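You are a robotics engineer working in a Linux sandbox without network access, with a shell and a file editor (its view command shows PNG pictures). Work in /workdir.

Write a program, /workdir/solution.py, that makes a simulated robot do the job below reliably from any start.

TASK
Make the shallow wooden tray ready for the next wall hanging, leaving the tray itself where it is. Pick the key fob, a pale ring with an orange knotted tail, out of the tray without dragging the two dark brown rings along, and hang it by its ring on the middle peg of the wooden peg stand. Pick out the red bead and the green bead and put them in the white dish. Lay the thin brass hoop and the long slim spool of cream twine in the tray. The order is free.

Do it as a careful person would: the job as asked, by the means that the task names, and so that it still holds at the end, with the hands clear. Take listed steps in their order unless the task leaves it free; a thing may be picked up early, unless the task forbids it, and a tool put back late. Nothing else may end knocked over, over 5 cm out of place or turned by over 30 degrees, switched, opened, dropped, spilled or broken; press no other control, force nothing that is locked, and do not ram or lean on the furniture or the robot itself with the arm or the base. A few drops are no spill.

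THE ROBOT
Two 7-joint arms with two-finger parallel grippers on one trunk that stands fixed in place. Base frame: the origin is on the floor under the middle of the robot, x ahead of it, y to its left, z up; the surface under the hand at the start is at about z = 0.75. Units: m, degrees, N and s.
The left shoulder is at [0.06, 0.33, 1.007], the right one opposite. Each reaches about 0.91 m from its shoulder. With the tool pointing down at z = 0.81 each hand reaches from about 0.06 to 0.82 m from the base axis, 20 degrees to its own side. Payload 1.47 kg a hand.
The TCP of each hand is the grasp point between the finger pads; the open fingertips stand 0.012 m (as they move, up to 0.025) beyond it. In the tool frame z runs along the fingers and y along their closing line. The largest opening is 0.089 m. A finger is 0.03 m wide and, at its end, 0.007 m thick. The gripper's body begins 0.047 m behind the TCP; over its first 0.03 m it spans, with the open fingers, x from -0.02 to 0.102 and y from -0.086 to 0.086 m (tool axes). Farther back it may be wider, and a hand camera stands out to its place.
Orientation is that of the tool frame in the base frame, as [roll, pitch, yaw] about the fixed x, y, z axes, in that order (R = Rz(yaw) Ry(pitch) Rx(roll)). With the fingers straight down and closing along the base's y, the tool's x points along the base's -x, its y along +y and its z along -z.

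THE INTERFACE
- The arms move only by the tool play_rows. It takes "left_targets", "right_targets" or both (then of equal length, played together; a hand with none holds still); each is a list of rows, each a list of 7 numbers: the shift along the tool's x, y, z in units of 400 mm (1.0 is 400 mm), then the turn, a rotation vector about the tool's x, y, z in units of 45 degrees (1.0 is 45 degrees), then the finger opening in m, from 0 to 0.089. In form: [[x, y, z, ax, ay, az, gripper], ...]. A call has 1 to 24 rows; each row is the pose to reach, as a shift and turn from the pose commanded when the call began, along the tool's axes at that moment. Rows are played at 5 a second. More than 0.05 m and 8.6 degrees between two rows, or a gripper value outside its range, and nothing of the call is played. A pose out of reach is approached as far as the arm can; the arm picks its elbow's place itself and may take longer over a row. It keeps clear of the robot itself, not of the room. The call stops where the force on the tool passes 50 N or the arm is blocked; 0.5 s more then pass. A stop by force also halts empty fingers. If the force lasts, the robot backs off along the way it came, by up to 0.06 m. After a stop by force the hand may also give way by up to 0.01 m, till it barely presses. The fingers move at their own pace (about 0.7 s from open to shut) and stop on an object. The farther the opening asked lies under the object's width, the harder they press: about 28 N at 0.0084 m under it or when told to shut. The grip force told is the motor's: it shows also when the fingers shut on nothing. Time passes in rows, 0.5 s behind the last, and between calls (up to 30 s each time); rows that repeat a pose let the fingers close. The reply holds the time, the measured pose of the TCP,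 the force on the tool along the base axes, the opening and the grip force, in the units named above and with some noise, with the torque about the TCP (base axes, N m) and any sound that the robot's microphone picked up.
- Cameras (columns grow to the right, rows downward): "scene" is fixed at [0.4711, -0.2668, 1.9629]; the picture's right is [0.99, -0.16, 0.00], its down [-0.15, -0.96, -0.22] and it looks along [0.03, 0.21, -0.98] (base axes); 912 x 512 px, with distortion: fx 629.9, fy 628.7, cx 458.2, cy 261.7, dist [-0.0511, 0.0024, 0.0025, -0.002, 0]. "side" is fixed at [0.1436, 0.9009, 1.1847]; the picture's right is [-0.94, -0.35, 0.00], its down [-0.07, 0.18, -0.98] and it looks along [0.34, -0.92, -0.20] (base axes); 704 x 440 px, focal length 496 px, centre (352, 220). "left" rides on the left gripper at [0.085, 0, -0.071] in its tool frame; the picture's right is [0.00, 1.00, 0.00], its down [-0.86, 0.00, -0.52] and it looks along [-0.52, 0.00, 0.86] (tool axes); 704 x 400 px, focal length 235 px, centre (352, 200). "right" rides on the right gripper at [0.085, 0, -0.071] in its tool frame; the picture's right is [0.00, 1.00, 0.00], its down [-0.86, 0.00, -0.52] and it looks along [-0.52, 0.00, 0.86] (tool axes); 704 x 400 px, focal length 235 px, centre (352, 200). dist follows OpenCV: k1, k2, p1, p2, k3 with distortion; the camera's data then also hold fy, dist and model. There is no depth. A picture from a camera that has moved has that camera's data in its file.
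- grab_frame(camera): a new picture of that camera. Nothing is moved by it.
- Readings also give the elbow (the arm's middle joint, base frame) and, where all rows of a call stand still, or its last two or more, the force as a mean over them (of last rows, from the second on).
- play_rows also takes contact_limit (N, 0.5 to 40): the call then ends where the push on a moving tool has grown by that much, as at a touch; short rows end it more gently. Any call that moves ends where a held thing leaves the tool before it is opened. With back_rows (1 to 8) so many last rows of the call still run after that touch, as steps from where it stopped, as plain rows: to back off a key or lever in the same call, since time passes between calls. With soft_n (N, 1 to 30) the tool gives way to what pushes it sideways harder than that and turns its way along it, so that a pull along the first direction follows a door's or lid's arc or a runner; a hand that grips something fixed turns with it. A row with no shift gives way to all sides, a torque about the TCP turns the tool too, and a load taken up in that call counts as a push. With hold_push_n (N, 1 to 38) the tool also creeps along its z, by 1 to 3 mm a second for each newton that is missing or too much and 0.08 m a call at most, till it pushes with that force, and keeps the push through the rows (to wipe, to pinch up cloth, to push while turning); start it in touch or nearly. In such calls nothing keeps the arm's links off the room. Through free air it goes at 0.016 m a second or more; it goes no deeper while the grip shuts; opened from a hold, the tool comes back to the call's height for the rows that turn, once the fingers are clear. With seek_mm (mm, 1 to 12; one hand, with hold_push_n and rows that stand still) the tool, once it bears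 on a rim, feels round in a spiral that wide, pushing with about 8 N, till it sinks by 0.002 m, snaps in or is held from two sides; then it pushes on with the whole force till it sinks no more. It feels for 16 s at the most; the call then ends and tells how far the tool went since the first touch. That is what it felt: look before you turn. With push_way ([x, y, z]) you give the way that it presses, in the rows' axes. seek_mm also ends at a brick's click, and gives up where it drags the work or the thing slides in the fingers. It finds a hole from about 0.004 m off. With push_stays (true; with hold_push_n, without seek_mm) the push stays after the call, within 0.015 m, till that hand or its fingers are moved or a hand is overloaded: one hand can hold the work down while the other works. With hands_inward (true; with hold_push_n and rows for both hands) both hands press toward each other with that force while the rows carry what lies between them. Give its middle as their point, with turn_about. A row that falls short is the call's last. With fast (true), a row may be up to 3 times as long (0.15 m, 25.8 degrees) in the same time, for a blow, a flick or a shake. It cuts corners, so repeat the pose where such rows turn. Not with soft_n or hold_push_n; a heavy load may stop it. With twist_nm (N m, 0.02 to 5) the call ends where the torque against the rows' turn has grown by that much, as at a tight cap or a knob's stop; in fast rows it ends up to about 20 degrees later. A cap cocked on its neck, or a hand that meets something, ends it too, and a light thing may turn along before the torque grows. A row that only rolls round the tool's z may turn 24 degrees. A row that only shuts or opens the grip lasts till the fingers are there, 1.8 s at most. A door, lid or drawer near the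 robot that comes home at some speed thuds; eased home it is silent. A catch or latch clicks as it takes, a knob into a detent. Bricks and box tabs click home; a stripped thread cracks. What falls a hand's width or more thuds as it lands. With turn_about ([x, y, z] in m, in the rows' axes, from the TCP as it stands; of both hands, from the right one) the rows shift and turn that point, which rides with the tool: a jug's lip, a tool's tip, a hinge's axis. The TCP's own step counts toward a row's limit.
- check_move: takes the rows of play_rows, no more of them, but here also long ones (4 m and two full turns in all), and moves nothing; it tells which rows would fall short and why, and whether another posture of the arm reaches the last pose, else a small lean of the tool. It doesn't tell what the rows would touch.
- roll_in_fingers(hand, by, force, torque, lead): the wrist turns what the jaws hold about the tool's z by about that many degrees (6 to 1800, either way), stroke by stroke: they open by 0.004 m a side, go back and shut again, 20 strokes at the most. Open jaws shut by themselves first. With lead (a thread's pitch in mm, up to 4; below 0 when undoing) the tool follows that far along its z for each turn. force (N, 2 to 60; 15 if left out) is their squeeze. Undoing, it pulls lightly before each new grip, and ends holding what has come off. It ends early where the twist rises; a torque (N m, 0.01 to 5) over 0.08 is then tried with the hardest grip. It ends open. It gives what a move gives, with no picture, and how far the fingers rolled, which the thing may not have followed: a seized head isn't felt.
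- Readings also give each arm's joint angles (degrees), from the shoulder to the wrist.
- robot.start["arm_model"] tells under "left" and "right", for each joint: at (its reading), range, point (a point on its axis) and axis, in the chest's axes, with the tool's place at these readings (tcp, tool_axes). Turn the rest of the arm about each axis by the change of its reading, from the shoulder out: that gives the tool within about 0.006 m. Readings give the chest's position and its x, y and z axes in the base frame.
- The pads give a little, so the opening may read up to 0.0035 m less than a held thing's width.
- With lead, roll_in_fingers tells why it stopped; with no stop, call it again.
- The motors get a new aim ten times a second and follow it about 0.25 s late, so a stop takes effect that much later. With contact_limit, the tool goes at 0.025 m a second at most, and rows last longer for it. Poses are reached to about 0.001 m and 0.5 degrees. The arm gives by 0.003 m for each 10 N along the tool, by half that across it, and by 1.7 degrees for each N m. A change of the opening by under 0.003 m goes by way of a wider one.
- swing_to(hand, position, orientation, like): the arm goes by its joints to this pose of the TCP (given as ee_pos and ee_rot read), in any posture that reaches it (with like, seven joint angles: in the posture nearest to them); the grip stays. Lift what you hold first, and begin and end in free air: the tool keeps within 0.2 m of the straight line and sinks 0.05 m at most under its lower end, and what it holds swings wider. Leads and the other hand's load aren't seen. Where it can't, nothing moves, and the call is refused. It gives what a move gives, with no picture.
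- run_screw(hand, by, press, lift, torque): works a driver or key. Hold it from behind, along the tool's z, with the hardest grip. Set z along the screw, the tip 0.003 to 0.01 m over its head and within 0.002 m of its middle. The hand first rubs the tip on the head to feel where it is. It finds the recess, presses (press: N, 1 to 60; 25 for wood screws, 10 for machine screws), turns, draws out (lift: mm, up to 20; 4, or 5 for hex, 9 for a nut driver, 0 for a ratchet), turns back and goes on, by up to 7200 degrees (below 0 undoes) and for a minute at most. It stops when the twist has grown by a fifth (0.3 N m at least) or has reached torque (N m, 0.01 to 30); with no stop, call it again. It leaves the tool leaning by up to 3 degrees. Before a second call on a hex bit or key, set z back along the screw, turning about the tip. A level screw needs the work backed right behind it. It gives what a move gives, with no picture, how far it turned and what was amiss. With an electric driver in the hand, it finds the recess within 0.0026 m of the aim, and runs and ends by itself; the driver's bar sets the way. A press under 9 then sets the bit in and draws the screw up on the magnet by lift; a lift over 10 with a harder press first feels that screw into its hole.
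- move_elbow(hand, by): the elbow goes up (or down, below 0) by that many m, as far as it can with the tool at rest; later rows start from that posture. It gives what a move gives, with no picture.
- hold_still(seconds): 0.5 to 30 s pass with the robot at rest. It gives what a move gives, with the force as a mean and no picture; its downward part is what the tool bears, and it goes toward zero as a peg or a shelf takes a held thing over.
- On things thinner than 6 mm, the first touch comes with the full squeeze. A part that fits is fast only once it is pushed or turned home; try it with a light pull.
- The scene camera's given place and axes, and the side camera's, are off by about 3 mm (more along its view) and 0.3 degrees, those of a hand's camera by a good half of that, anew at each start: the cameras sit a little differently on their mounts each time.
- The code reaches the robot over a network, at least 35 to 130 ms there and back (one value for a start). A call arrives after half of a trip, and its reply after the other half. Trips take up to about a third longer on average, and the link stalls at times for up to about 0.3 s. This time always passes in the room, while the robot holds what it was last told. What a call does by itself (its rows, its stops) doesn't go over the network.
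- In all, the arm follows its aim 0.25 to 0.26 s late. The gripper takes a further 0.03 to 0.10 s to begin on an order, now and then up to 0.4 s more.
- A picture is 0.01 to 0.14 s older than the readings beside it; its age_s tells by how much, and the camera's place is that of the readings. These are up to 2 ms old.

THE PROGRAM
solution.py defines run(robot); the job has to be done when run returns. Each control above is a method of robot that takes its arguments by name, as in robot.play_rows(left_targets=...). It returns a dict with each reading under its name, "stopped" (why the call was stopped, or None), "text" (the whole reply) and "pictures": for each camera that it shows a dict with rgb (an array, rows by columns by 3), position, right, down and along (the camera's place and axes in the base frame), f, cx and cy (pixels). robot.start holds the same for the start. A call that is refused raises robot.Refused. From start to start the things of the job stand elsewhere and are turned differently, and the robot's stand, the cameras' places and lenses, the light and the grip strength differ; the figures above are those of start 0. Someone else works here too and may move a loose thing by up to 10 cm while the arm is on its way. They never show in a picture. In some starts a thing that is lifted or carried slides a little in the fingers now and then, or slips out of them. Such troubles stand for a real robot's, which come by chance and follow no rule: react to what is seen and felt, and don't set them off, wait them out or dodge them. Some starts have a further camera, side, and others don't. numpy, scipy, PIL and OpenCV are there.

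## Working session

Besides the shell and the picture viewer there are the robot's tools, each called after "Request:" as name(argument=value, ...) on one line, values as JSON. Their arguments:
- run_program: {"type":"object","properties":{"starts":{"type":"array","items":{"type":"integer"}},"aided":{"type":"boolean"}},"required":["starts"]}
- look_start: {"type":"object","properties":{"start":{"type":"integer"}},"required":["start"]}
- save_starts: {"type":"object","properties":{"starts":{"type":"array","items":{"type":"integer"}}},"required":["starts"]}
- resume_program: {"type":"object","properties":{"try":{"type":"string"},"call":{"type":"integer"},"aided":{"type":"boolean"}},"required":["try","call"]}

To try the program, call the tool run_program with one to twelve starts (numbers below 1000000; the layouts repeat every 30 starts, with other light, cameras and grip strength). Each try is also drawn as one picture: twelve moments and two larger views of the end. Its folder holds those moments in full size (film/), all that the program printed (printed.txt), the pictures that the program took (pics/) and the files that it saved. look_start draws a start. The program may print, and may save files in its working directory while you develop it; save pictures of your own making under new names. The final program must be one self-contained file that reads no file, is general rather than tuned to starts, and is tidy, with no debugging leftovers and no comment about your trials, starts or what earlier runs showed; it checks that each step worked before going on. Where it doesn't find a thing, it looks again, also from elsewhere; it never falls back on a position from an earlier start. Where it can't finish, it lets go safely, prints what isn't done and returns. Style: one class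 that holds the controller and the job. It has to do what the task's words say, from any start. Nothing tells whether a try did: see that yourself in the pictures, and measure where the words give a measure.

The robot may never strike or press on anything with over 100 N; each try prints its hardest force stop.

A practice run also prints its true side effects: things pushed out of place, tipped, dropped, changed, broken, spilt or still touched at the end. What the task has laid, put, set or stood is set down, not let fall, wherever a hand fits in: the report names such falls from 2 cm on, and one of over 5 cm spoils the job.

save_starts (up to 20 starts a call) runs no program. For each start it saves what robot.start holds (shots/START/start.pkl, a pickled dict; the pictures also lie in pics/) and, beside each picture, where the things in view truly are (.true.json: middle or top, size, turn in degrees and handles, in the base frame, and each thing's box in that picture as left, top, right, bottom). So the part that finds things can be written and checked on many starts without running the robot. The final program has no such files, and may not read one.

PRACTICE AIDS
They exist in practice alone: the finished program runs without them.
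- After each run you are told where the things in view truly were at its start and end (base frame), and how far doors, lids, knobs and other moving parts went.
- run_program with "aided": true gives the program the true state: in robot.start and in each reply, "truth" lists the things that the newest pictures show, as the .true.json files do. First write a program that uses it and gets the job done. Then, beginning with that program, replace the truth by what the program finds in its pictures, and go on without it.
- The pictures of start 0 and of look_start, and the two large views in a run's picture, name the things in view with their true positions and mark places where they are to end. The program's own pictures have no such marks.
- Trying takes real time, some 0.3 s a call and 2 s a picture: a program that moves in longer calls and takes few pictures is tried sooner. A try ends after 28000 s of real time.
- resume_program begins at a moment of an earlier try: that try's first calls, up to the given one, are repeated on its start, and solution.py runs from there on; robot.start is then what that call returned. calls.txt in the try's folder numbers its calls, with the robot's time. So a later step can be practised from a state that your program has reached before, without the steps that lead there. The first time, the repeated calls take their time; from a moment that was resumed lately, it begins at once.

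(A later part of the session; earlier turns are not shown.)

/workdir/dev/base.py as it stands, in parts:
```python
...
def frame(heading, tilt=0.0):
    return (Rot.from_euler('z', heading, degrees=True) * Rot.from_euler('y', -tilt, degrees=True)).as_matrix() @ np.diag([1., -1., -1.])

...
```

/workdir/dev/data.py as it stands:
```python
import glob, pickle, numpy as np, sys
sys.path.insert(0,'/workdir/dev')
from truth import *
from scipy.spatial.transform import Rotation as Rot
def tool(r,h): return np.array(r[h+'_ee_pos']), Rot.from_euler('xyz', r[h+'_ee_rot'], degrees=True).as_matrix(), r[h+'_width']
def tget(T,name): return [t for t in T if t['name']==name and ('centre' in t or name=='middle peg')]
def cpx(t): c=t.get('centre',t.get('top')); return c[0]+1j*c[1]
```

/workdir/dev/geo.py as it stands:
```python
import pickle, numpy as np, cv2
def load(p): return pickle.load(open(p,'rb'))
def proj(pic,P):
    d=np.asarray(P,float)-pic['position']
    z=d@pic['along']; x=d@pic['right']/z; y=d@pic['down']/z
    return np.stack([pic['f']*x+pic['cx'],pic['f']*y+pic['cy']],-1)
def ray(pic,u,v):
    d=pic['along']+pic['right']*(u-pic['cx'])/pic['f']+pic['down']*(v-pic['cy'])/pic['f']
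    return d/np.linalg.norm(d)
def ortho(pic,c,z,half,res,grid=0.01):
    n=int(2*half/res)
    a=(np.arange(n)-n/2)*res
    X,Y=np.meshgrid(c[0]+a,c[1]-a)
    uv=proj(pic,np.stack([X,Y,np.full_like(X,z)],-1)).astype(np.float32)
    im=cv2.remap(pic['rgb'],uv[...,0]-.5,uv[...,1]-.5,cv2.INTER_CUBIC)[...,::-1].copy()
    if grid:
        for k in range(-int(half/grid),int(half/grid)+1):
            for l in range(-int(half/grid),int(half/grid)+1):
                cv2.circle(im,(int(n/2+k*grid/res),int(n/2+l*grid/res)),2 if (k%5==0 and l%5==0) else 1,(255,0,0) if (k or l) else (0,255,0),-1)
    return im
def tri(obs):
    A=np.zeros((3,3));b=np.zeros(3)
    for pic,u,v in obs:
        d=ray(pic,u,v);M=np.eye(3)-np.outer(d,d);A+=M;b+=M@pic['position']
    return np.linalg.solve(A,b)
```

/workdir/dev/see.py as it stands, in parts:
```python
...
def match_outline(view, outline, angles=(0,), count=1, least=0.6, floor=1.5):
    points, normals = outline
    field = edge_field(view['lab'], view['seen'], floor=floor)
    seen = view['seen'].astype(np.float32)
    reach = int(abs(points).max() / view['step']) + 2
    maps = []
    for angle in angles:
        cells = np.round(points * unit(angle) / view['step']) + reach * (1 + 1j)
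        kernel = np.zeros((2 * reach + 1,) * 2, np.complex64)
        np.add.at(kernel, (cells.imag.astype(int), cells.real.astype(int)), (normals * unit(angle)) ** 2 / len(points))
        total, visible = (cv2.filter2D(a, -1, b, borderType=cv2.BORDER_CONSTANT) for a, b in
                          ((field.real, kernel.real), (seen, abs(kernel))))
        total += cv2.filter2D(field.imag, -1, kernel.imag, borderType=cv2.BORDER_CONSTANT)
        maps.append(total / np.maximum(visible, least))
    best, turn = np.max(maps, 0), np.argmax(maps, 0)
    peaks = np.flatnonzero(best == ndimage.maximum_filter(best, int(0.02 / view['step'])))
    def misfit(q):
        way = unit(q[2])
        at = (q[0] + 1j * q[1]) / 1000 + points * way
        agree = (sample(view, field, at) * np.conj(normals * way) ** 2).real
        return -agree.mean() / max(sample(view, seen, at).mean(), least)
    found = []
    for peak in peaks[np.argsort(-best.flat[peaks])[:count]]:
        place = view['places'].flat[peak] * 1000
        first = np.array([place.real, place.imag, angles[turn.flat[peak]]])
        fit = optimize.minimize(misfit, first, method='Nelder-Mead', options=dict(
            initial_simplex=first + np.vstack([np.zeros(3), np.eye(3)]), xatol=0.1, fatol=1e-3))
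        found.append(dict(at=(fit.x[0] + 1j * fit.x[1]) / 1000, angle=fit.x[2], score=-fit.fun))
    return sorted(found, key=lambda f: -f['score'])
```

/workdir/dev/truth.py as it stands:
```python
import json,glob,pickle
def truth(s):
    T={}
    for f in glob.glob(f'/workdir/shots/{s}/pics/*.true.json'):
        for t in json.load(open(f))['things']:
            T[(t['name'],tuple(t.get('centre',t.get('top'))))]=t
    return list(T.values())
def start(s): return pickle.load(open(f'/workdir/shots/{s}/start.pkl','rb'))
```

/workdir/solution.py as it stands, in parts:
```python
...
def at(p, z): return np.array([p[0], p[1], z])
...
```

View /workdir/dev/m1.png

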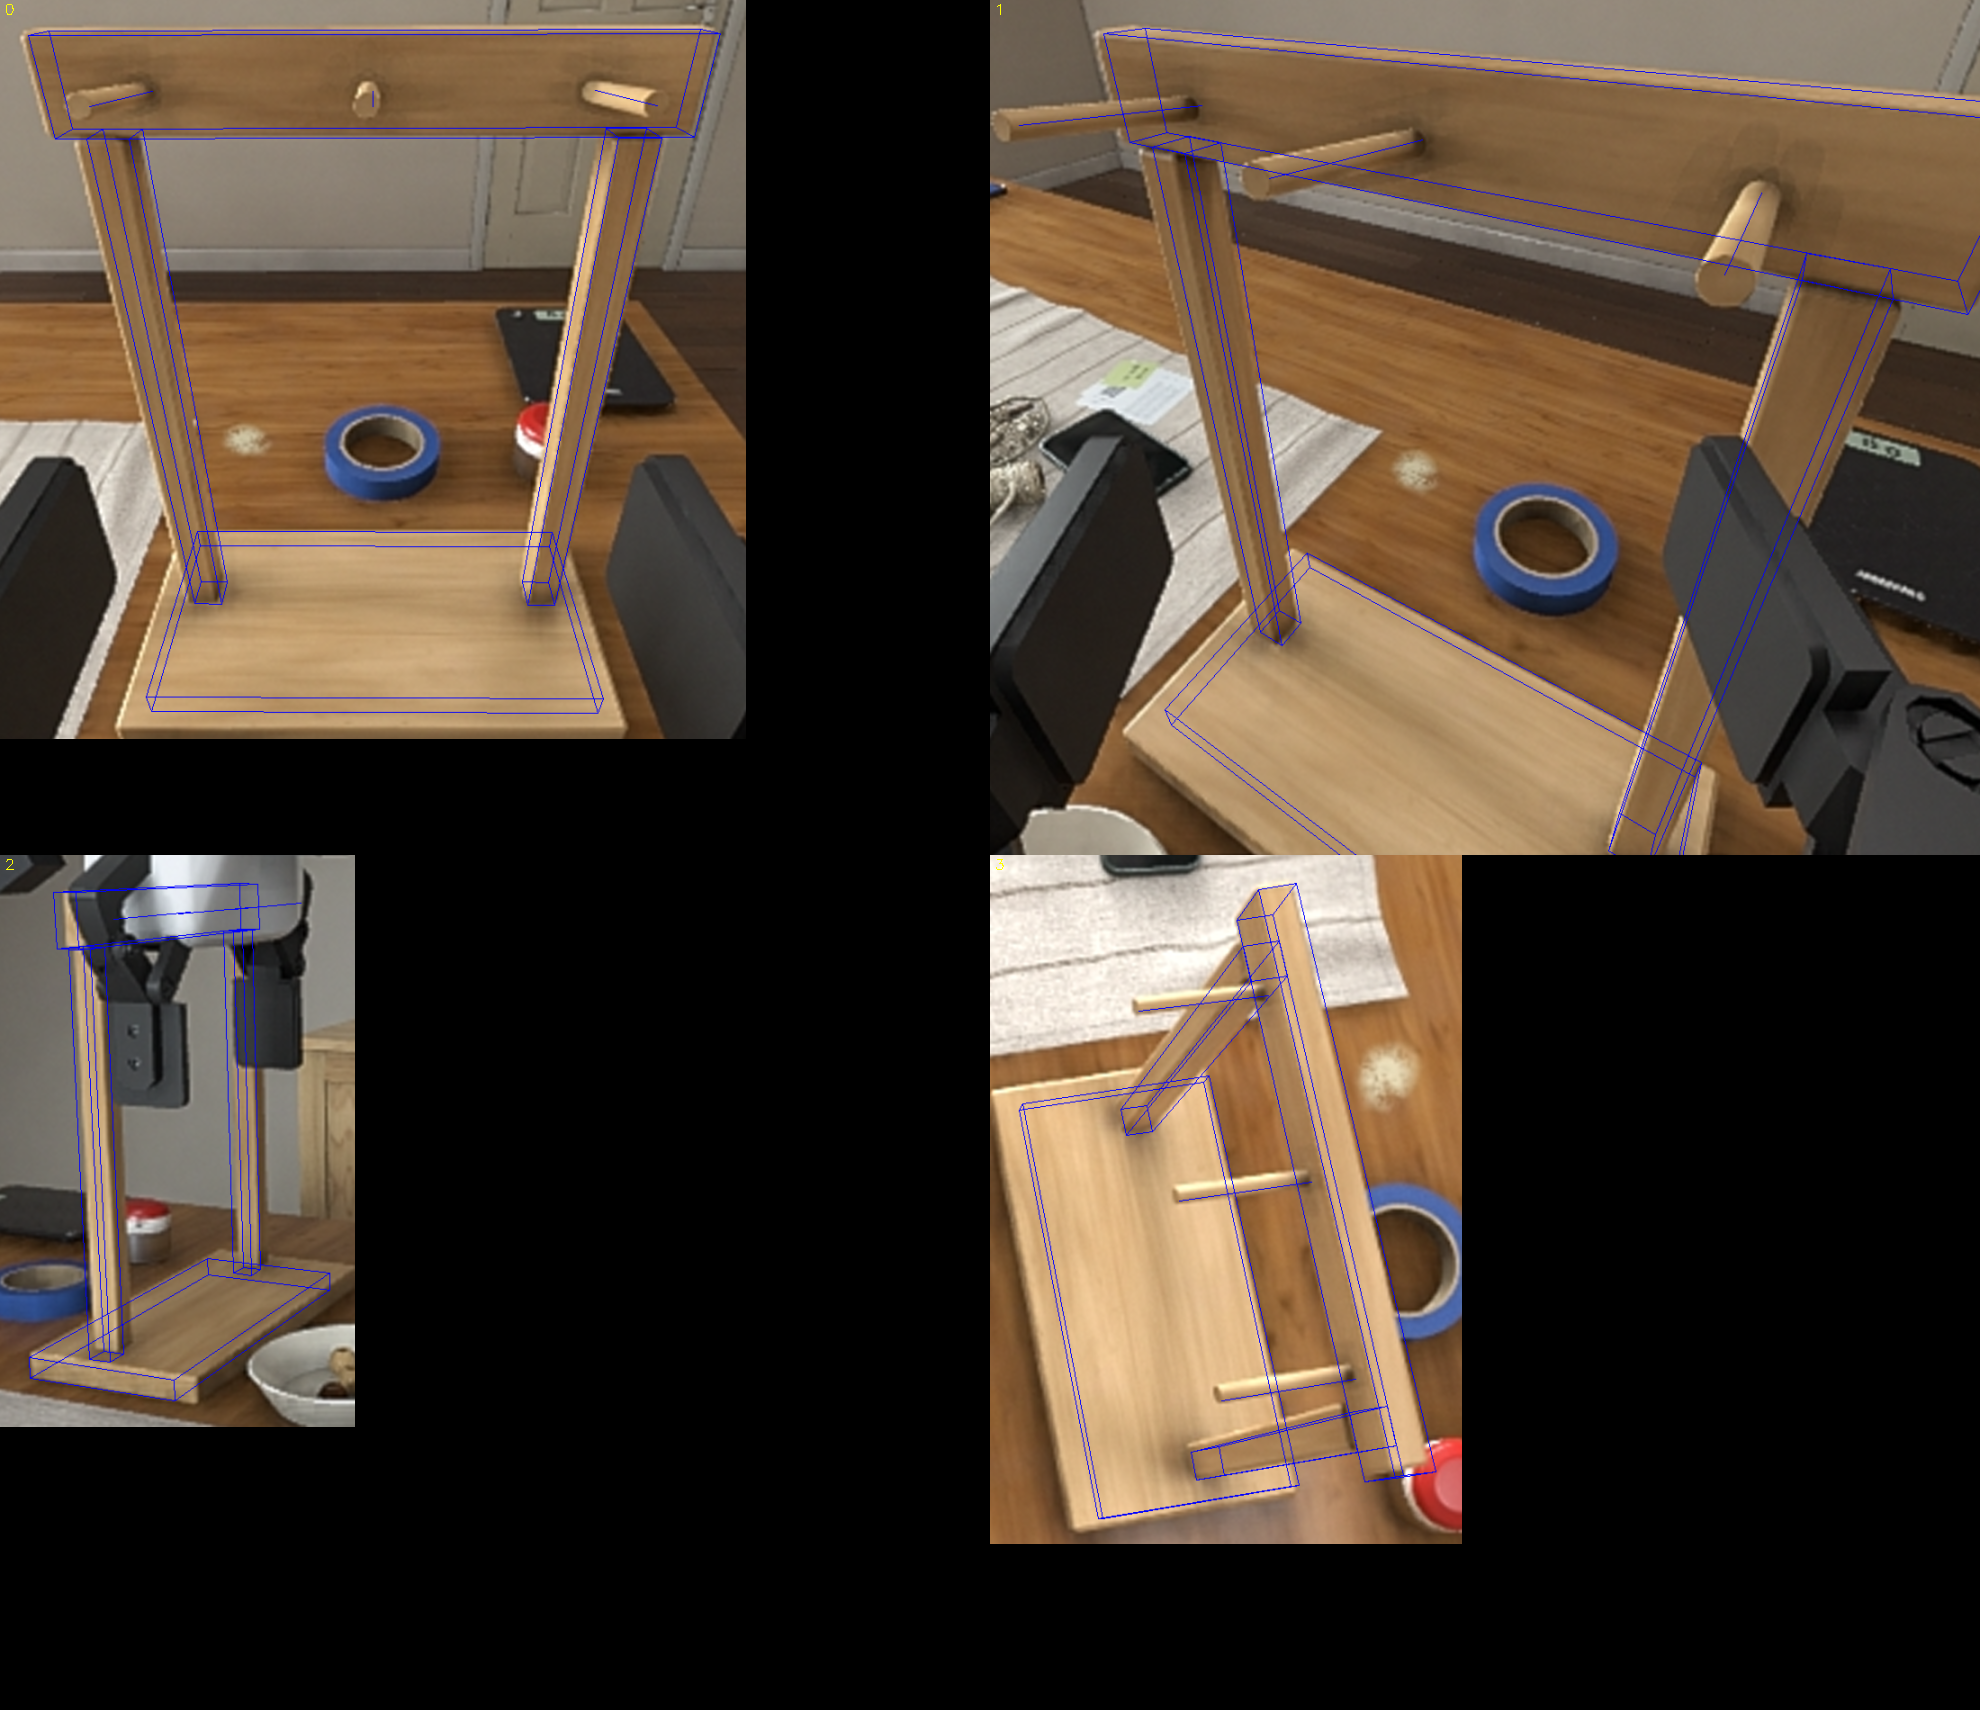

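```bash
cd /workdir/dev; cat > head.py <<'E'
"""Ready the tray: beads into the dish, key fob onto the middle peg, hoop and spool into the tray.

Places on the table are complex numbers x + iy in the base frame (m), angles are in degrees.
A hand's attitude is a heading (the way its camera side points) and a tilt (0 down, 90 level).
"""
import math

import cv2
import numpy as np
from scipy import ndimage, optimize
from scipy.spatial.transform import Rotation

TABLE = 0.75
FLOOR = TABLE + 0.005                       # of the tray and of the dish
TRAY_OUTER, TRAY_INNER, TRAY_RIM = (0.125, 0.085), (0.119, 0.079), TABLE + 0.026
DISH_RADIUS, DISH_FLAT, DISH_RIM = 0.0825, 0.054, TABLE + 0.033
BEAD_RADIUS, HOOP_RADIUS = 0.012, 0.059
RING_RADIUS, RING_TUBE, TAIL_WIDTH, TAIL_END = 0.024, 0.005, 0.0148, 0.112
DARK_RING_RADII = (0.024, 0.0295)
SPOOL_HALF, SPOOL_RADIUS = 0.0755, 0.019
PEG_LENGTH, PEG_ROOT, PEG_TIP = 0.07, TABLE + 0.382, TABLE + 0.389
WORK_MIDDLE, WORK_HALF = 0.55 + 0j, 0.65


def unit(degrees):
    return np.exp(1j * np.radians(degrees))


def bearing(way):
    return np.angle(way, deg=True)


def xyz(place, z):
    return np.stack(np.broadcast_arrays(np.real(place), np.imag(place), z), -1)


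def circle(*radii, count=72):
    """Points on circles round the origin."""
    return np.outer(radii, unit(np.arange(count) * 360 / count)).ravel()


def grid(xs, ys):
    return np.add.outer(np.asarray(xs), 1j * np.asarray(ys)).ravel()


def rectangle(half, count=24):
    """Points on a rectangle round the origin, and their normals."""
    along = np.linspace(-1, 1, count)
    return (np.r_[grid(half[0] * along, (-half[1], half[1])), grid((-half[0], half[0]), half[1] * along)],
            np.repeat([1j, 1], 2 * count))


def fingertip(opening):
    """How far the fingertips stand beyond the TCP: the fingers swing on links."""
    return math.sqrt(0.055 ** 2 - (opening / 2 - 0.009) ** 2) - 0.030


class TrayJob:
E
cat > vision.py <<'E'

    # ------------------------------------------------------------------ pictures

    @staticmethod
    def project(pic, points):
        """Pixel columns and rows of points in the base frame."""
        rel = points - pic['position']
        depth = rel @ pic['along']
        x, y = (rel @ pic[axis] / np.maximum(depth, 0.01) for axis in ('right', 'down'))
        if 'dist' in pic:
            k1, k2, p1, p2, k3 = pic['dist']
            r2 = np.minimum(x * x + y * y, 2.0)
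            gain = 1 + r2 * (k1 + r2 * (k2 + r2 * k3))
            x, y = (x * gain + 2 * p1 * x * y + p2 * (r2 + 2 * x * x),
                    y * gain + 2 * p2 * x * y + p1 * (r2 + 2 * y * y))
        columns = np.where(depth > 0.01, pic['f'] * x + pic['cx'] - 0.5, -1e4)
        return columns, pic.get('fy', pic['f']) * y + pic['cy'] - 0.5

    def develop(self, camera, pic):
        """Add the picture's Lab colours and a mask of what the gripper leaves free."""
        pic = dict(pic, lab=cv2.cvtColor(pic['rgb'].astype(np.float32) / 255, cv2.COLOR_RGB2Lab),
                   free=np.ones(pic['rgb'].shape[:2], np.uint8))
        if camera in ('left', 'right'):
            pic['tool'], opening = self.pose(camera), self.width(camera)
            tip, pad = fingertip(opening) + 0.002, opening / 2 - 0.002
            profile = ((pad, tip), (pad + 0.012, tip), (pad + 0.024, -0.015), (pad, -0.05), (pad + 0.06, -0.05))
            for side in (-1, 1):
                self.hide(pic, [(x, side * y, z) for x in (-0.018, 0.018) for y, z in profile])
            pic['free'][-40:] = 0
        return pic

    def hide(self, pic, corners):
        """Mask a convex body, given in the tool frame."""
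        position, axes = pic['tool']
        pixels = np.stack(self.project(pic, position + np.array(corners) @ axes.T), -1)
        cv2.fillConvexPoly(pic['free'], cv2.convexHull(np.int32(pixels)), 0)

    def top_view(self, pic, z, middle, half, step):
        """The picture resampled onto the level plane at height z: columns along x, rows along y."""
        line = np.arange(-round(half / step), round(half / step) + 1) * step
        places = middle + line[None, :] + 1j * line[:, None]
        u, v = np.float32(self.project(pic, xyz(places, z)))
        return dict(places=places, step=step, seen=cv2.remap(pic['free'], u, v, cv2.INTER_NEAREST),
                    lab=cv2.remap(pic['lab'], u, v, cv2.INTER_LINEAR, borderMode=cv2.BORDER_REPLICATE))

    @staticmethod
    def sample(view, layer, places):
        cells = (np.atleast_1d(places) - view['places'][0, 0]) / view['step']
        return ndimage.map_coordinates(layer, [cells.imag, cells.real], order=1)

    @staticmethod
    def edges(lab, seen, blur=1.0, faint=1.5, spread=1.0):
        """Edge normals with doubled angle: length 1 on a clear edge of either sign, 0 on plain ground."""
        soft = cv2.GaussianBlur(lab, (0, 0), blur)
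        slope = (cv2.Sobel(soft, -1, 1, 0) + 1j * cv2.Sobel(soft, -1, 0, 1)) / 8
        field = (slope ** 2).sum(-1) / ((abs(slope) ** 2).sum(-1) + faint ** 2)
        return ndimage.gaussian_filter(field * cv2.erode(seen, np.ones((5, 5), np.uint8)), spread)

    @staticmethod
    def redness(lab):
        """About 40 on the red bead, 25 on the fob's tail, 10 on dark wood, 0 on other wood, -25 on green."""
        return (lab[..., 1] - 0.3 * np.where(lab[..., 1] > 0, abs(lab[..., 2]), 0)) * 70 / (lab[..., 0] + 16)

    @staticmethod
    def chroma(lab):
        return np.hypot(lab[..., 1], lab[..., 2]) * 70 / (lab[..., 0] + 16)

    @staticmethod
    def climb(score, first, steps):
        """Maximise score from first on; gives the parameters and their score."""
        simplex = np.vstack([np.zeros(len(first)), np.eye(len(first))])
        fit = optimize.minimize(lambda q: -score(first + q * steps), simplex[0], method='Nelder-Mead',
                                options=dict(initial_simplex=simplex, xatol=0.05, fatol=1e-3))
        return first + fit.x * steps, -fit.fun

    def match(self, view, layer, points, weights, angles=(0,), count=1):
        """The best poses of a weighted point pattern on a layer; on an edge layer weights are normals squared."""
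        spin = 2 if np.iscomplexobj(layer) else 0
        seen, step = np.float32(view['seen']), view['step']
        layer, reach = layer * seen, int(abs(points).max() / step) + 2
        share = abs(weights) / abs(weights).sum()

        def sweep(image, angle, values):
            cells = np.round(points * unit(angle) / step) + reach * (1 + 1j)
            kernel = np.zeros((2 * reach + 1, 2 * reach + 1), np.float32)
            np.add.at(kernel, (cells.imag.astype(int), cells.real.astype(int)), values)
            return cv2.filter2D(np.float32(image), -1, kernel, borderType=cv2.BORDER_CONSTANT)

        def score(pose):
            places = complex(*pose[:2]) + points * unit(pose[2])
            total = (self.sample(view, layer, places) * np.conj(weights * unit(spin * pose[2]))).real.sum()
            return total / max(self.sample(view, seen, places) @ share, 0.7)

        maps = []
        for angle in angles:
            turned = weights * unit(spin * angle)
            total = sweep(layer.real, angle, turned.real) + (sweep(layer.imag, angle, turned.imag) if spin else 0)
            maps.append(total / np.maximum(sweep(seen, angle, share), 0.7))
        best, turn = np.max(maps, 0), np.argmax(maps, 0)
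        peaks = np.flatnonzero(best == ndimage.maximum_filter(best, int(0.02 / step)))
        found = []
        for peak in peaks[np.argsort(-best.flat[peaks])[:count]]:
            place = view['places'].flat[peak]
            pose, value = self.climb(score, np.array([place.real, place.imag, angles[turn.flat[peak]]]),
                                     np.array([step, step, 1.5]))
            found.append(dict(at=complex(*pose[:2]), angle=pose[2], score=value))
        return sorted(found, key=lambda thing: -thing['score'])

    def match_circles(self, view, radii, count=1, faint=1.5):
        points = circle(*radii)
        return self.match(view, self.edges(view['lab'], view['seen'], faint=faint), points,
                          (points / abs(points)) ** 2 / len(points), count=count)

    def match_lines(self, pic, field, points, tangents):
        """How well lines in space (the last axis but one) lie along the edges of a picture."""
        u, v = self.project(pic, points)
        u2, v2 = self.project(pic, points + 1e-3 * tangents)
        normals = 1j * np.exp(1j * np.arctan2(v2 - v, u2 - u))
        agree = (ndimage.map_coordinates(field, [v, u], order=1) * np.conj(normals) ** 2).real
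        return agree.mean(-1) / np.maximum(ndimage.map_coordinates(pic['free'], [v, u], order=0).mean(-1), 0.7)

    # ------------------------------------------------------------------ finding things

    def find_tray(self, pic, near, half):
        view = self.top_view(pic, TRAY_RIM, near, half + 0.15, 0.002 if half < 0.2 else 0.003)
        points, normals = np.hstack([rectangle(TRAY_OUTER), rectangle(TRAY_INNER)])
        return self.match(view, self.edges(view['lab'], view['seen']), points, normals ** 2 / len(points),
                          np.arange(0, 180, 3), 3)

    def find_dish(self, pic, near, half):
        view = self.top_view(pic, DISH_RIM, near, half + 0.09, 0.002)
        grey = np.float32(self.chroma(view['lab']) < 15)
        return [dish for dish in self.match_circles(view, [DISH_RADIUS], 3)
                if self.sample(view, grey, dish['at'] + circle(0.07)).mean() > 0.5]

    def find_hoop(self, pic, near, half):
        view = self.top_view(pic, self.ground(near) + 0.002, near, half + 0.07, 0.001 if half < 0.2 else 0.002)
        yellow = cv2.GaussianBlur(view['lab'][..., 2] - 2 * view['lab'][..., 1], (0, 0), 1)
        size = 2 * round(0.006 / view['step']) + 1
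        wire = np.clip(cv2.morphologyEx(yellow, cv2.MORPH_TOPHAT, np.ones((size, size), np.uint8)) / 8 - 0.25, 0, 1)
        return self.match(view, cv2.GaussianBlur(wire, (0, 0), 1), circle(*HOOP_RADIUS + np.array([0, -0.007, 0.007])),
                          np.repeat([1, -0.5, -0.5], 72) / 72, count=2)

    def find_bead(self, pic, near, half, colour):
        view = self.top_view(pic, self.ground(near) + 0.011, near, half + 0.03, 0.001 if half < 0.2 else 0.002)
        red = cv2.GaussianBlur(self.redness(view['lab']), (0, 0), 1)
        paint = np.clip((red - 20) / 12 if colour == 'red' else (-red - 8) / 8, 0, 1) * (view['lab'][..., 0] > 8)
        found = self.match(view, paint, circle(0.005, 0.009, 0.026), np.repeat([0.5, 0.5, -2], 72) / 72, count=2)
        for bead in found:
            cells = view['places'][(paint > 0.5) & (abs(view['places'] - bead['at']) < 0.024)]
            if len(cells) > 5:
                middle = cv2.minAreaRect(np.float32(xyz(cells, 0)[:, :2] * 1000))[0]
                bead['at'] = complex(*middle) / 1000
        return found

    def find_fob(self, pic, near, half):
        """The pose is the ring's middle and the way from the tail to the ring."""
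        view = self.top_view(pic, self.ground(near) + 0.005, near, half + 0.12, 0.001 if half < 0.2 else 0.002)
        orange = cv2.GaussianBlur(np.clip((self.redness(view['lab']) - 9) / 8, 0, 1), (0, 0), 0.002 / view['step'])
        along = np.linspace(-0.038, 0.038, 20)
        points = np.r_[grid(along, (-0.004, 0.004)), grid(along, (-0.016, 0.016))]
        tail = self.match(view, orange, points, np.repeat([1, -1], 40) / 40, np.arange(0, 180, 6))[0]
        found = []
        for end in (-1, 1):
            guess = tail['at'] + end * (TAIL_END + RING_RADIUS - RING_TUBE) / 2 * unit(tail['angle'])
            spot = self.top_view(pic, self.ground(guess) + 0.005, guess, 0.042, 0.001)
            ring = self.match_circles(spot, (RING_RADIUS - RING_TUBE, RING_RADIUS + RING_TUBE), faint=1.0)[0]
            if np.median(self.sample(spot, self.redness(spot['lab']), ring['at'] + circle(RING_RADIUS))) < 5:
                found.append(dict(at=ring['at'], angle=bearing(ring['at'] - tail['at']), parts=(tail['score'], ring['score']),
                                  score=math.sqrt(max(tail['score'], 0) * max(ring['score'], 0))))
        return sorted(found, key=lambda thing: -thing['score'])

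    def find_spool(self, pic, near, half):
        """The spool is a bar of cream windings that run across it."""
        view = self.top_view(pic, self.ground(near) + 0.028, near, half + 0.09, 0.0008)
        cream = cv2.GaussianBlur(np.float32(self.chroma(view['lab']) < 20), (0, 0), 2)
        stripes = self.edges(view['lab'][..., :1].repeat(3, -1), view['seen'], 0.7, 2.0, 2.0) * cream
        along, across = np.linspace(-0.07, 0.07, 36), np.linspace(-0.011, 0.011, 5)
        parts = ((grid(along, across), 1.0), (grid(along, (-0.03, -0.02, 0.02, 0.03)), -0.5),
                 (grid((-0.092, -0.086, 0.086, 0.092), across), -0.1))
        return self.match(view, stripes, np.concatenate([points for points, _ in parts]),
                          np.concatenate([np.full(len(points), weight / len(points)) for points, weight in parts]),
                          np.arange(0, 180, 6), 2)

    def twine_heaps(self, pic):
        """Places that look like bunched cream cord from afar, the likeliest first."""
        view = self.top_view(pic, TABLE + 0.02, WORK_MIDDLE, WORK_HALF, 0.003)
        light = view['lab'][..., 0]
        grain = abs(light - cv2.medianBlur(light, 5)) + abs(light - cv2.GaussianBlur(light, (0, 0), 2))
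        cream = (self.chroma(view['lab']) < 20) & (cv2.GaussianBlur(light, (0, 0), 3) > 30)
        heap = cv2.GaussianBlur(np.minimum(grain, 8) * cv2.erode(cream * view['seen'], np.ones((5, 5))), (0, 0), 8)
        peaks = np.flatnonzero((heap == ndimage.maximum_filter(heap, 50)) & (heap > 0.4 * heap.max()))
        return [(view['places'].flat[peak], heap.flat[peak]) for peak in peaks[np.argsort(-heap.flat[peaks])]]

    def find_stand(self, pics, near, half):
        """The pose is the root of the middle peg and the way from its tip to its root."""
        low, high, plate = TABLE + 0.361, TABLE + 0.406, TABLE + 0.018
        lines = [((0, -0.15, z), (0, 0.15, z), 16) for z in (low, high)]
        lines += [((x, -0.16, plate), (x, 0.16, plate), 8) for x in (-0.088, 0.072)]
        for s in (-1, 1):
            lines += [((0, s * 0.15, low), (0, s * 0.15, high), 10),
                      ((-0.088, s * 0.16, plate), (0.072, s * 0.16, plate), 6),
                      ((0, s * 0.136, plate), (0, s * 0.136, low), 12),
                      ((0.022, s * 0.114, plate), (0.022, s * 0.114, low), 12)]
        points = np.vstack([np.linspace(a, b, count + 2)[1:-1] for a, b, count in lines])
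        tangents = np.vstack([np.tile(np.subtract(b, a) / math.dist(a, b), (count, 1)) for a, b, count in lines])

        def score(fields, places, angle):
            body, ways = (xyz((v[:, 0] + 1j * v[:, 1]) * unit(angle), v[:, 2]) for v in (points, tangents))
            return np.mean([self.match_lines(pic, field, xyz(places, 0)[..., None, :] + body, ways)
                            for pic, field in zip(pics, fields)], 0)

        coarse, fine = ([self.edges(pic['lab'], pic['free'], blur, faint, blur) for pic in pics]
                        for blur, faint in ((2.0, 0.7), (1.0, 1.5)))
        line = np.arange(-half, half + 1e-6, 0.008)
        places, angles = near + grid(line, line), np.arange(-30, 31, 6)
        scores = np.array([score(coarse, places, angle) for angle in angles])
        found = []
        for turn, cell in zip(*np.unravel_index(np.argsort(-scores, None)[:6], scores.shape)):
            pose = np.array([places[cell].real, places[cell].imag, angles[turn]])
            for fields in (coarse, fine):
                pose, value = self.climb(lambda q: score(fields, complex(*q[:2]), q[2]), pose, np.array([0.003, 0.003, 2]))
            found.append(dict(at=complex(*pose[:2]), angle=pose[2], score=value))
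        return sorted(found, key=lambda thing: -thing['score'])
E
cat > stub.py <<'E'
    def pose(self, hand): return self._tool[0], self._tool[1]
    def width(self, hand): return self._tool[2]
    def ground(self, near): return self._ground
E
cat head.py stub.py vision.py > vis_test.py
cat > t4.py <<'E'
from data import *
from vis_test import *
import time
J=TrayJob()
def err(f,t,sym=None):
    o=''
    for g in f[:2]:
        o+=f" {abs(g['at']-t)*1000:5.1f}:{g['score']:.2f}"
    return o
for s in range(0,40,3):
    d=start(s); T=truth(s); pics=[]
    for cam in ['right','left','scene']:
        J._tool=tool(d,cam) if cam!='scene' else None
        pic=J.develop(cam,d['pictures'][cam]); pics.append(pic)
        t0=time.time(); J._ground=0.75
        o=f"{s} {cam:5s} hoop"+err(J.find_hoop(pic,WORK_MIDDLE,WORK_HALF),cpx(tget(T,'brass hoop')[0]))
        J._ground=0.755
        for c in ['red','green']:
            f=J.find_bead(pic,WORK_MIDDLE,WORK_HALF,c)
            o+=f" |{c}"+err(f,min([cpx(t) for t in tget(T,'wooden bead')],key=lambda p:abs(p-f[0]['at'])))
        t=tget(T,'knotted key fob')[0]; f=J.find_fob(pic,WORK_MIDDLE,WORK_HALF)
        o+=" |fob"+err(f,cpx(t)+0.041*unit(t['yaw']+90))
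        o+=" |heap"+' '.join(f"{abs(p-cpx(tget(T,'twine spool')[0]))*1000:.0f}:{v:.1f}" for p,v in J.twine_heaps(pic)[:4])
        print(o,f'{time.time()-t0:.1f}s')
    t0=time.time()
    f=J.find_stand(pics[:2],0.75-0.1j,0.3); print('stand',err(f,cpx(tget(T,'middle peg')[0])+0.033),f[0]['angle'],time.time()-t0)
E
python3 t4.py
cat > t5.py <<'E'
from data import *
from vis_test import *
from geo import load
import time
J=TrayJob()
def show(f,t): return ' '.join(f"({(g['at']-t).real*1000:.1f},{(g['at']-t).imag*1000:.1f}) {g['angle']:.1f} s={g['score']:.2f}" for g in f[:2])
def get(n,w=0.089):
    d=load(n); p=d['pic']
    y=p['right']; z=0.518*-p['down']+0.855*p['along']; z=np.cross(np.cross(y,z),y); z/=np.linalg.norm(z); x=np.cross(y,z); R=np.c_[x,y,z]
    J._tool=(p['position']-R@[0.0853,0,-0.0704],R,w); return J.develop('left',p)
R='../runs/003_start0/'
J._ground=0.75
for n in ['v03_left_spool','v04_left_spool','v05_left_spool','v06_left_spool','v01_left_high']:
    t0=time.time(); print(n,show(J.find_spool(get(R+n+'.pkl'),0.65+0.32j,0.15),0.714+0.32j),time.time()-t0)
print('in tray',show(J.find_spool(get('../runs/004_start0/v33_left_spoolput.pkl',0.052),0.344+0.085j,0.1),0.344+0.085j))
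for n in ['v11_right_peg','v12_right_peg','v13_right_peg','v14_right_peg']:
    t0=time.time(); print(n,show(J.find_stand([get(R+n+'.pkl')],0.73-0.1j,0.13),0.758-0.13j),time.time()-t0)
for n in ['v13_right_fobheld','v15_right_fobfront']:
    t0=time.time(); print(n,show(J.find_stand([get('../runs/004_start0/'+n+'.pkl',0.008)],0.73-0.1j,0.13),0.758-0.13j),time.time()-t0)
print(show(J.find_hoop(get(R+'v10_right_hoop.pkl'),0.43-0.3j,0.15),0.436-0.297j))
print(show(J.find_dish(get(R+'v09_right_dish.pkl'),0.56-0.03j,0.15),0.56-0.03j))
J._ground=0.755
for n in [R+'v07_right_tray',R+'v08_right_fob','../runs/004_start0/v01_right_bead']:
    p=get(n+'.pkl')
    print(n); print(' tray',show(J.find_tray(p,0.35+0.05j,0.15),0.347+0.053j))
    print(' fob',show(J.find_fob(p,0.35+0.05j,0.15),0.382+0.053j))
    print(' red',show(J.find_bead(p,0.35+0.05j,0.15,'red'),0.307+0.062j))
    print(' green',show(J.find_bead(p,0.35+0.05j,0.15,'green'),0.306+0.127j))
E
python3 t5.py
```

```text
0 right hoop   4.4:0.55 290.3:0.09 |red   1.4:0.86 777.3:0.75 |green   1.4:0.83 258.1:0.00 |fob   2.3:0.72  98.9:0.46 |heap100:6.1 374:5.9 208:4.6 331:4.3 3.9s
0 left  hoop   1.0:0.41 549.9:0.10 |red   1.0:0.86  82.6:0.01 |green   1.4:0.90 660.1:0.41 |fob   2.3:0.72 101.0:0.42 |heap370:6.4 42:6.2 280:5.4 190:4.4 3.8s
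0 scene hoop   4.2:0.66 384.2:0.09 |red   4.5:0.92 725.9:0.19 |green   5.8:0.87 667.4:0.19 |fob   6.0:0.76 100.7:0.45 |heap76:7.0 715:5.0 345:5.0 166:4.9 4.0s
stand    3.7:0.46   3.7:0.46 0.3831137431471446 7.44820499420166
3 right hoop   1.5:0.68 115.7:0.06 |red   2.2:0.87 782.0:0.66 |green   3.0:0.65 256.0:0.00 |fob   4.9:0.77 100.9:0.50 |heap77:6.0 386:5.9 433:5.2 374:5.1 3.1s
3 left  hoop   1.5:0.48 608.4:0.07 |red   2.0:0.90  90.9:0.10 |green   2.2:0.65 631.7:0.14 |fob   1.8:0.79 100.6:0.54 |heap430:5.7 43:5.6 368:4.2 195:3.8 3.5s
3 scene hoop   3.3:0.63 112.2:0.07 |red   2.2:0.91  93.5:0.02 |green   2.0:0.81 644.3:0.22 |fob   0.7:0.77 101.0:0.49 |heap63:6.7 324:4.4 306:4.2 275:4.0 3.9s
stand    7.5:0.40   7.5:0.40 0.053438336598291336 9.562479019165039
6 right hoop   6.3:0.64 119.0:0.06 |red   5.7:0.78 734.2:0.73 |green   5.4:0.74 256.1:0.00 |fob   5.9:0.69 106.9:0.45 |heap418:6.0 349:5.7 639:5.0 277:5.0 3.3s
6 left  hoop   2.2:0.57 455.6:0.07 |red   1.4:0.84  92.4:0.03 |green   1.4:0.91 626.6:0.42 |fob   1.0:0.76 103.9:0.43 |heap409:6.8 57:6.7 366:6.2 657:5.9 4.0s
6 scene hoop   4.0:0.68 538.2:0.07 |red   6.0:0.84 702.8:0.18 |green   5.0:0.76 651.1:0.35 |fob   6.7:0.75 101.9:0.46 |heap82:6.5 416:5.1 318:4.9 182:4.5 4.9s
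stand    6.6:0.41   6.6:0.41 -0.14417019693807426 11.531113862991333
9 right hoop   3.1:0.55 218.2:0.06 |red 797.8:0.72   3.2:0.72 |green   5.0:0.87 327.1:0.00 |fob 831.5:0.46 709.8:0.40 |heap439:6.3 376:6.0 115:5.4 213:4.2 4.7s
9 left  hoop   2.2:0.51 510.0:0.13 |red   1.4:0.87 253.0:0.00 |green   1.4:0.96 629.7:0.51 |fob   3.5:0.72 101.2:0.46 |heap68:7.1 440:6.7 368:6.6 664:6.0 4.5s
9 scene hoop   3.0:0.43 114.3:0.07 |red   4.5:0.97 119.1:0.07 |green   6.3:0.79 257.1:0.00 |fob   6.2:0.81 106.6:0.48 |heap434:6.9 27:5.9 803:4.1 677:3.7 4.6s
stand    6.7:0.37   6.6:0.37 -1.5494244721008514 10.915188550949097
12 right hoop   5.2:0.54 112.9:0.06 |red   4.5:0.93 732.5:0.78 |green   4.1:0.68 264.0:0.00 |fob   4.8:0.77  99.8:0.51 |heap391:6.5 74:6.0 211:4.0 267:3.3 4.3s
12 left  hoop   1.5:0.50 614.2:0.09 |red   2.8:0.60 256.0:0.00 |green   2.8:0.95 660.1:0.56 |fob   2.9:0.62 100.3:0.40 |heap382:5.9 283:5.5 67:5.3 384:4.9 4.8s
12 scene hoop   4.6:0.54 113.8:0.06 |red   5.1:0.87  95.0:0.04 |green   5.4:0.77 655.9:0.22 |fob   7.9:0.80  99.7:0.52 |heap81:6.4 383:6.1 335:5.4 563:2.9 4.6s
stand    3.6:0.48   3.6:0.48 0.03622735283328604 10.518935918807983
15 right hoop   3.3:0.66 864.3:0.13 |red   4.1:0.80 773.8:0.75 |green   5.0:0.62 252.0:0.00 |fob   5.9:0.76  99.9:0.50 |heap380:5.8 90:5.2 390:5.1 280:4.1 3.2s
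15 left  hoop   3.4:0.50 513.7:0.14 |red   3.2:0.93 111.3:0.05 |green   3.6:0.75 633.1:0.15 |fob   4.8:0.78 101.7:0.55 |heap67:6.3 373:6.0 433:5.5 385:5.4 3.0s
15 scene hoop   2.4:0.53 492.9:0.15 |red   1.4:0.92 714.4:0.14 |green   3.0:0.77 644.4:0.13 |fob   3.6:0.80 102.1:0.53 |heap60:6.9 256:3.8 224:3.7 594:3.5 3.4s
stand    1.8:0.43   1.8:0.43 0.5777326487204453 7.2108824253082275
18 right hoop   2.4:0.55 439.1:0.07 |red 669.3:0.72  66.1:0.65 |green   2.2:0.95 318.0:0.00 |fob 847.3:0.43 746.6:0.35 |heap69:6.3 369:6.2 390:5.8 285:5.5 3.1s
18 left  hoop   4.0:0.55 438.5:0.06 |red   2.9:0.76  78.3:0.00 |green   3.2:0.92 689.4:0.54 |fob   2.1:0.71  98.7:0.38 |heap77:6.8 368:6.5 385:6.1 278:5.8 3.2s
18 scene hoop   4.3:0.53 114.2:0.06 |red   5.1:0.85  79.5:0.01 |green   4.5:0.88 698.5:0.27 |fob   6.0:0.73 155.2:0.49 |heap81:6.8 385:6.4 358:6.2 173:4.7 3.1s
stand    2.5:0.46   2.4:0.46 -0.5206402999580808 6.557488679885864
21 right hoop   1.8:0.68 116.7:0.07 |red 717.7:0.74  63.1:0.74 |green   2.0:0.86 257.0:0.00 |fob 898.1:0.47 811.2:0.42 |heap370:5.9 387:5.6 92:5.5 230:4.2 3.4s
21 left  hoop   2.0:0.35 566.1:0.07 |red   2.2:0.71  86.9:0.01 |green   1.4:0.68 622.2:0.29 |fob   2.2:0.71 103.7:0.48 |heap373:5.6 57:5.1 672:5.0 385:4.8 3.4s
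21 scene hoop   6.7:0.64 119.4:0.05 |red   7.1:0.87 703.4:0.44 |green   6.4:0.77 643.0:0.16 |fob   7.8:0.75  92.2:0.53 |heap85:6.7 993:3.8 213:3.5 270:3.3 3.5s
stand    1.8:0.42   1.8:0.42 0.6040971248871958 7.366435766220093
24 right hoop   2.1:0.50 112.1:0.06 |red 811.0:0.92   4.1:0.83 |green   4.1:0.74 261.1:0.00 |fob   6.8:0.77 104.0:0.45 |heap377:5.5 623:4.4 385:4.4 437:4.3 3.2s
24 left  hoop   1.2:0.38 516.4:0.07 |red   1.4:0.88 109.9:0.06 |green   2.8:0.68 651.6:0.18 |fob   3.3:0.82 102.5:0.50 |heap67:6.3 373:6.1 390:5.3 433:5.1 3.2s
24 scene hoop   4.4:0.62 119.4:0.07 |red 766.4:0.90   5.4:0.87 |green   6.3:0.85 677.2:0.23 |fob   8.1:0.73 113.3:0.46 |heap88:6.5 383:5.8 362:5.7 307:3.0 3.4s
stand    1.4:0.39   1.5:0.39 -0.06927244484903272 7.5581955909729
27 right hoop   2.8:0.64 112.9:0.06 |red 679.9:0.95  66.8:0.71 |green   3.6:0.61 121.1:0.00 |fob   4.4:0.74  98.0:0.48 |heap378:5.4 593:4.9 386:4.2 113:4.0 2.7s
27 left  hoop   2.7:0.55 114.6:0.06 |red   1.4:0.82  83.7:0.01 |green   2.8:0.81 632.0:0.46 |fob   1.8:0.75 101.1:0.45 |heap74:6.5 363:6.1 385:5.9 383:2.9 2.6s
27 scene hoop   8.0:0.57 115.8:0.06 |red   7.6:0.82  93.2:0.00 |green   8.5:0.87 617.8:0.25 |fob   9.4:0.75  98.9:0.46 |heap81:6.7 384:6.2 357:5.9 271:4.9 2.8s
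stand    1.0:0.46   1.0:0.46 -0.23340443264518607 5.664983034133911
30 right hoop   2.3:0.63 802.9:0.10 |red   2.0:0.86 771.2:0.77 |green   1.4:0.81 254.0:0.00 |fob 809.1:0.47 688.3:0.36 |heap83:5.8 365:5.2 196:5.0 334:4.8 2.6s
30 left  hoop   3.1:0.54 814.8:0.12 |red   1.0:0.88  86.2:0.02 |green   0.0:0.81 658.7:0.34 |fob   1.1:0.77  97.7:0.46 |heap366:6.1 31:6.0 272:5.2 332:4.6 2.6s
30 scene hoop  11.3:0.68 558.7:0.06 |red  13.4:0.94 708.6:0.09 |green  13.9:0.89 670.8:0.18 |fob  13.9:0.80 109.0:0.46 |heap91:7.0 206:4.5 186:4.2 563:3.8 2.7s
stand    3.7:0.44   3.7:0.44 0.5777693027840116 5.418939590454102
33 right hoop   1.9:0.62 115.5:0.07 |red 768.8:0.76   1.4:0.74 |green   3.0:0.77 340.1:0.00 |fob 787.6:0.46 683.3:0.41 |heap370:5.5 389:5.0 96:4.8 279:4.2 2.6s
33 left  hoop   1.1:0.39 503.6:0.09 |red   1.4:0.85 115.5:0.02 |green   1.0:0.76 626.9:0.29 |fob   1.4:0.75 101.0:0.51 |heap68:6.3 286:6.0 387:5.7 433:5.4 2.7s
33 scene hoop  12.1:0.48 510.8:0.09 |red   9.2:0.86 719.4:0.63 |green   8.5:0.84 637.3:0.22 |fob   8.4:0.77  90.8:0.51 |heap64:7.0 634:4.9 227:3.6 290:3.5 2.8s
stand    5.8:0.42   5.8:0.42 -0.5516084930664666 5.531448125839233
36 right hoop   3.8:0.58 480.1:0.12 |red 694.2:0.93  64.9:0.77 |green   3.2:0.83 252.0:0.00 |fob 901.7:0.44 776.3:0.41 |heap439:6.2 372:6.2 274:5.0 116:4.9 2.7s
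36 left  hoop   3.0:0.26 556.7:0.12 |red   2.0:0.77 117.9:0.00 |green   3.0:0.76 623.2:0.37 |fob   2.9:0.76 101.6:0.48 |heap372:5.8 420:5.7 73:5.6 274:4.2 2.7s
36 scene hoop   4.1:0.33 464.4:0.09 |red   3.0:0.83 681.3:0.10 |green   2.2:0.75 128.0:0.00 |fob   3.2:0.74 103.0:0.46 |heap69:7.1 345:5.5 278:5.0 682:4.6 2.9s
stand    5.1:0.40   5.3:0.40 2.6915324378613725 5.629115581512451
39 right hoop   2.9:0.67 116.3:0.07 |red 788.2:0.90   3.2:0.56 |green   5.0:0.72 255.2:0.00 |fob 697.5:0.46 817.7:0.44 |heap659:6.2 377:5.3 438:4.9 288:3.9 2.6s
39 left  hoop   3.1:0.57 114.3:0.06 |red   4.5:0.95 103.9:0.07 |green   4.2:0.76 626.3:0.19 |fob   3.5:0.80 102.7:0.50 |heap440:6.5 57:5.8 348:4.3 662:4.0 2.6s
39 scene hoop   0.8:0.48 115.4:0.08 |red   0.0:0.95 113.6:0.03 |green   1.0:0.92 645.8:0.15 |fob   2.8:0.77 102.1:0.47 |heap404:6.6 68:6.5 353:5.5 718:5.5 2.8s
stand    5.0:0.37   5.0:0.37 -2.358453072851936 5.807240724563599
v03_left_spool (42.4,-24.6) 150.2 s=0.41 (-273.8,21.7) 176.6 s=0.35 2.866089105606079
v04_left_spool (22.5,-14.8) 149.3 s=0.43 (39.4,-26.4) 148.0 s=0.41 2.870915174484253
v05_left_spool (36.1,-23.8) 149.7 s=0.45 (21.4,-15.2) 149.7 s=0.44 2.9154114723205566
v06_left_spool (17.3,-11.7) 155.9 s=0.47 (-11.8,7.6) 147.9 s=0.44 2.6968865394592285
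v01_left_high (-266.1,143.5) 0.2 s=0.37 (-272.1,89.2) 176.2 s=0.33 2.723454236984253
in tray (-0.7,0.0) 128.9 s=0.35 (26.7,-33.9) 129.0 s=0.33
v11_right_peg (0.5,2.0) 0.2 s=0.75 (0.4,2.0) 0.2 s=0.75 0.9118256568908691
v12_right_peg (-0.5,4.2) -1.2 s=0.60 (-0.5,4.1) -1.2 s=0.60 1.2391667366027832
v13_right_peg (-2.6,0.7) 0.0 s=0.62 (-2.6,0.7) 0.0 s=0.62 0.8819477558135986
v14_right_peg (0.4,1.0) 0.6 s=0.64 (0.4,1.1) 0.6 s=0.64 0.770214319229126
v13_right_fobheld (0.1,0.3) 1.3 s=0.67 (0.1,0.3) 1.3 s=0.67 0.904998779296875
v15_right_fobfront (-0.1,2.3) -0.2 s=0.45 (-0.1,2.3) -0.2 s=0.45 0.8488688468933105
(0.9,2.0) 0.1 s=0.97 (-107.8,-164.0) 1.5 s=0.12
(0.4,1.5) 2.4 s=0.78 (-18.0,4.7) 0.5 s=0.44
../runs/003_start0/v07_right_tray
 tray (-0.8,3.2) 91.0 s=0.76 (4.1,248.0) 90.4 s=0.49
 fob (1.7,3.6) -88.6 s=0.81 (7.0,103.9) 77.1 s=0.53
 red (-0.2,2.3) 1.5 s=0.96 (74.8,81.6) 1.0 s=0.12
 green (-1.0,4.5) -1.7 s=0.93 (-131.0,8.0) 0.0 s=0.00
../runs/003_start0/v08_right_fob
 tray (-1.1,2.2) 90.6 s=0.55 (-41.1,38.7) 1.2 s=0.40
 fob (2.2,0.2) -88.7 s=0.81 (14.1,98.1) 63.6 s=0.47
 red (-1.5,-0.0) 2.4 s=0.93 (75.5,86.0) 2.8 s=0.15
 green (-3.7,2.5) 0.3 s=0.62 (-131.0,-5.0) 0.0 s=0.00
../runs/004_start0/v01_right_bead
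 tray (-7.0,-1.1) 91.0 s=0.60 (20.0,-0.1) 90.0 s=0.58
 fob (1.6,3.1) -88.7 s=0.82 (13.3,102.4) 64.9 s=0.50
 red (-1.3,2.4) 1.1 s=0.97 (71.4,90.3) 2.5 s=0.12
 green (-2.8,5.8) 1.1 s=0.94 (122.0,4.0) 0.0 s=0.00
```

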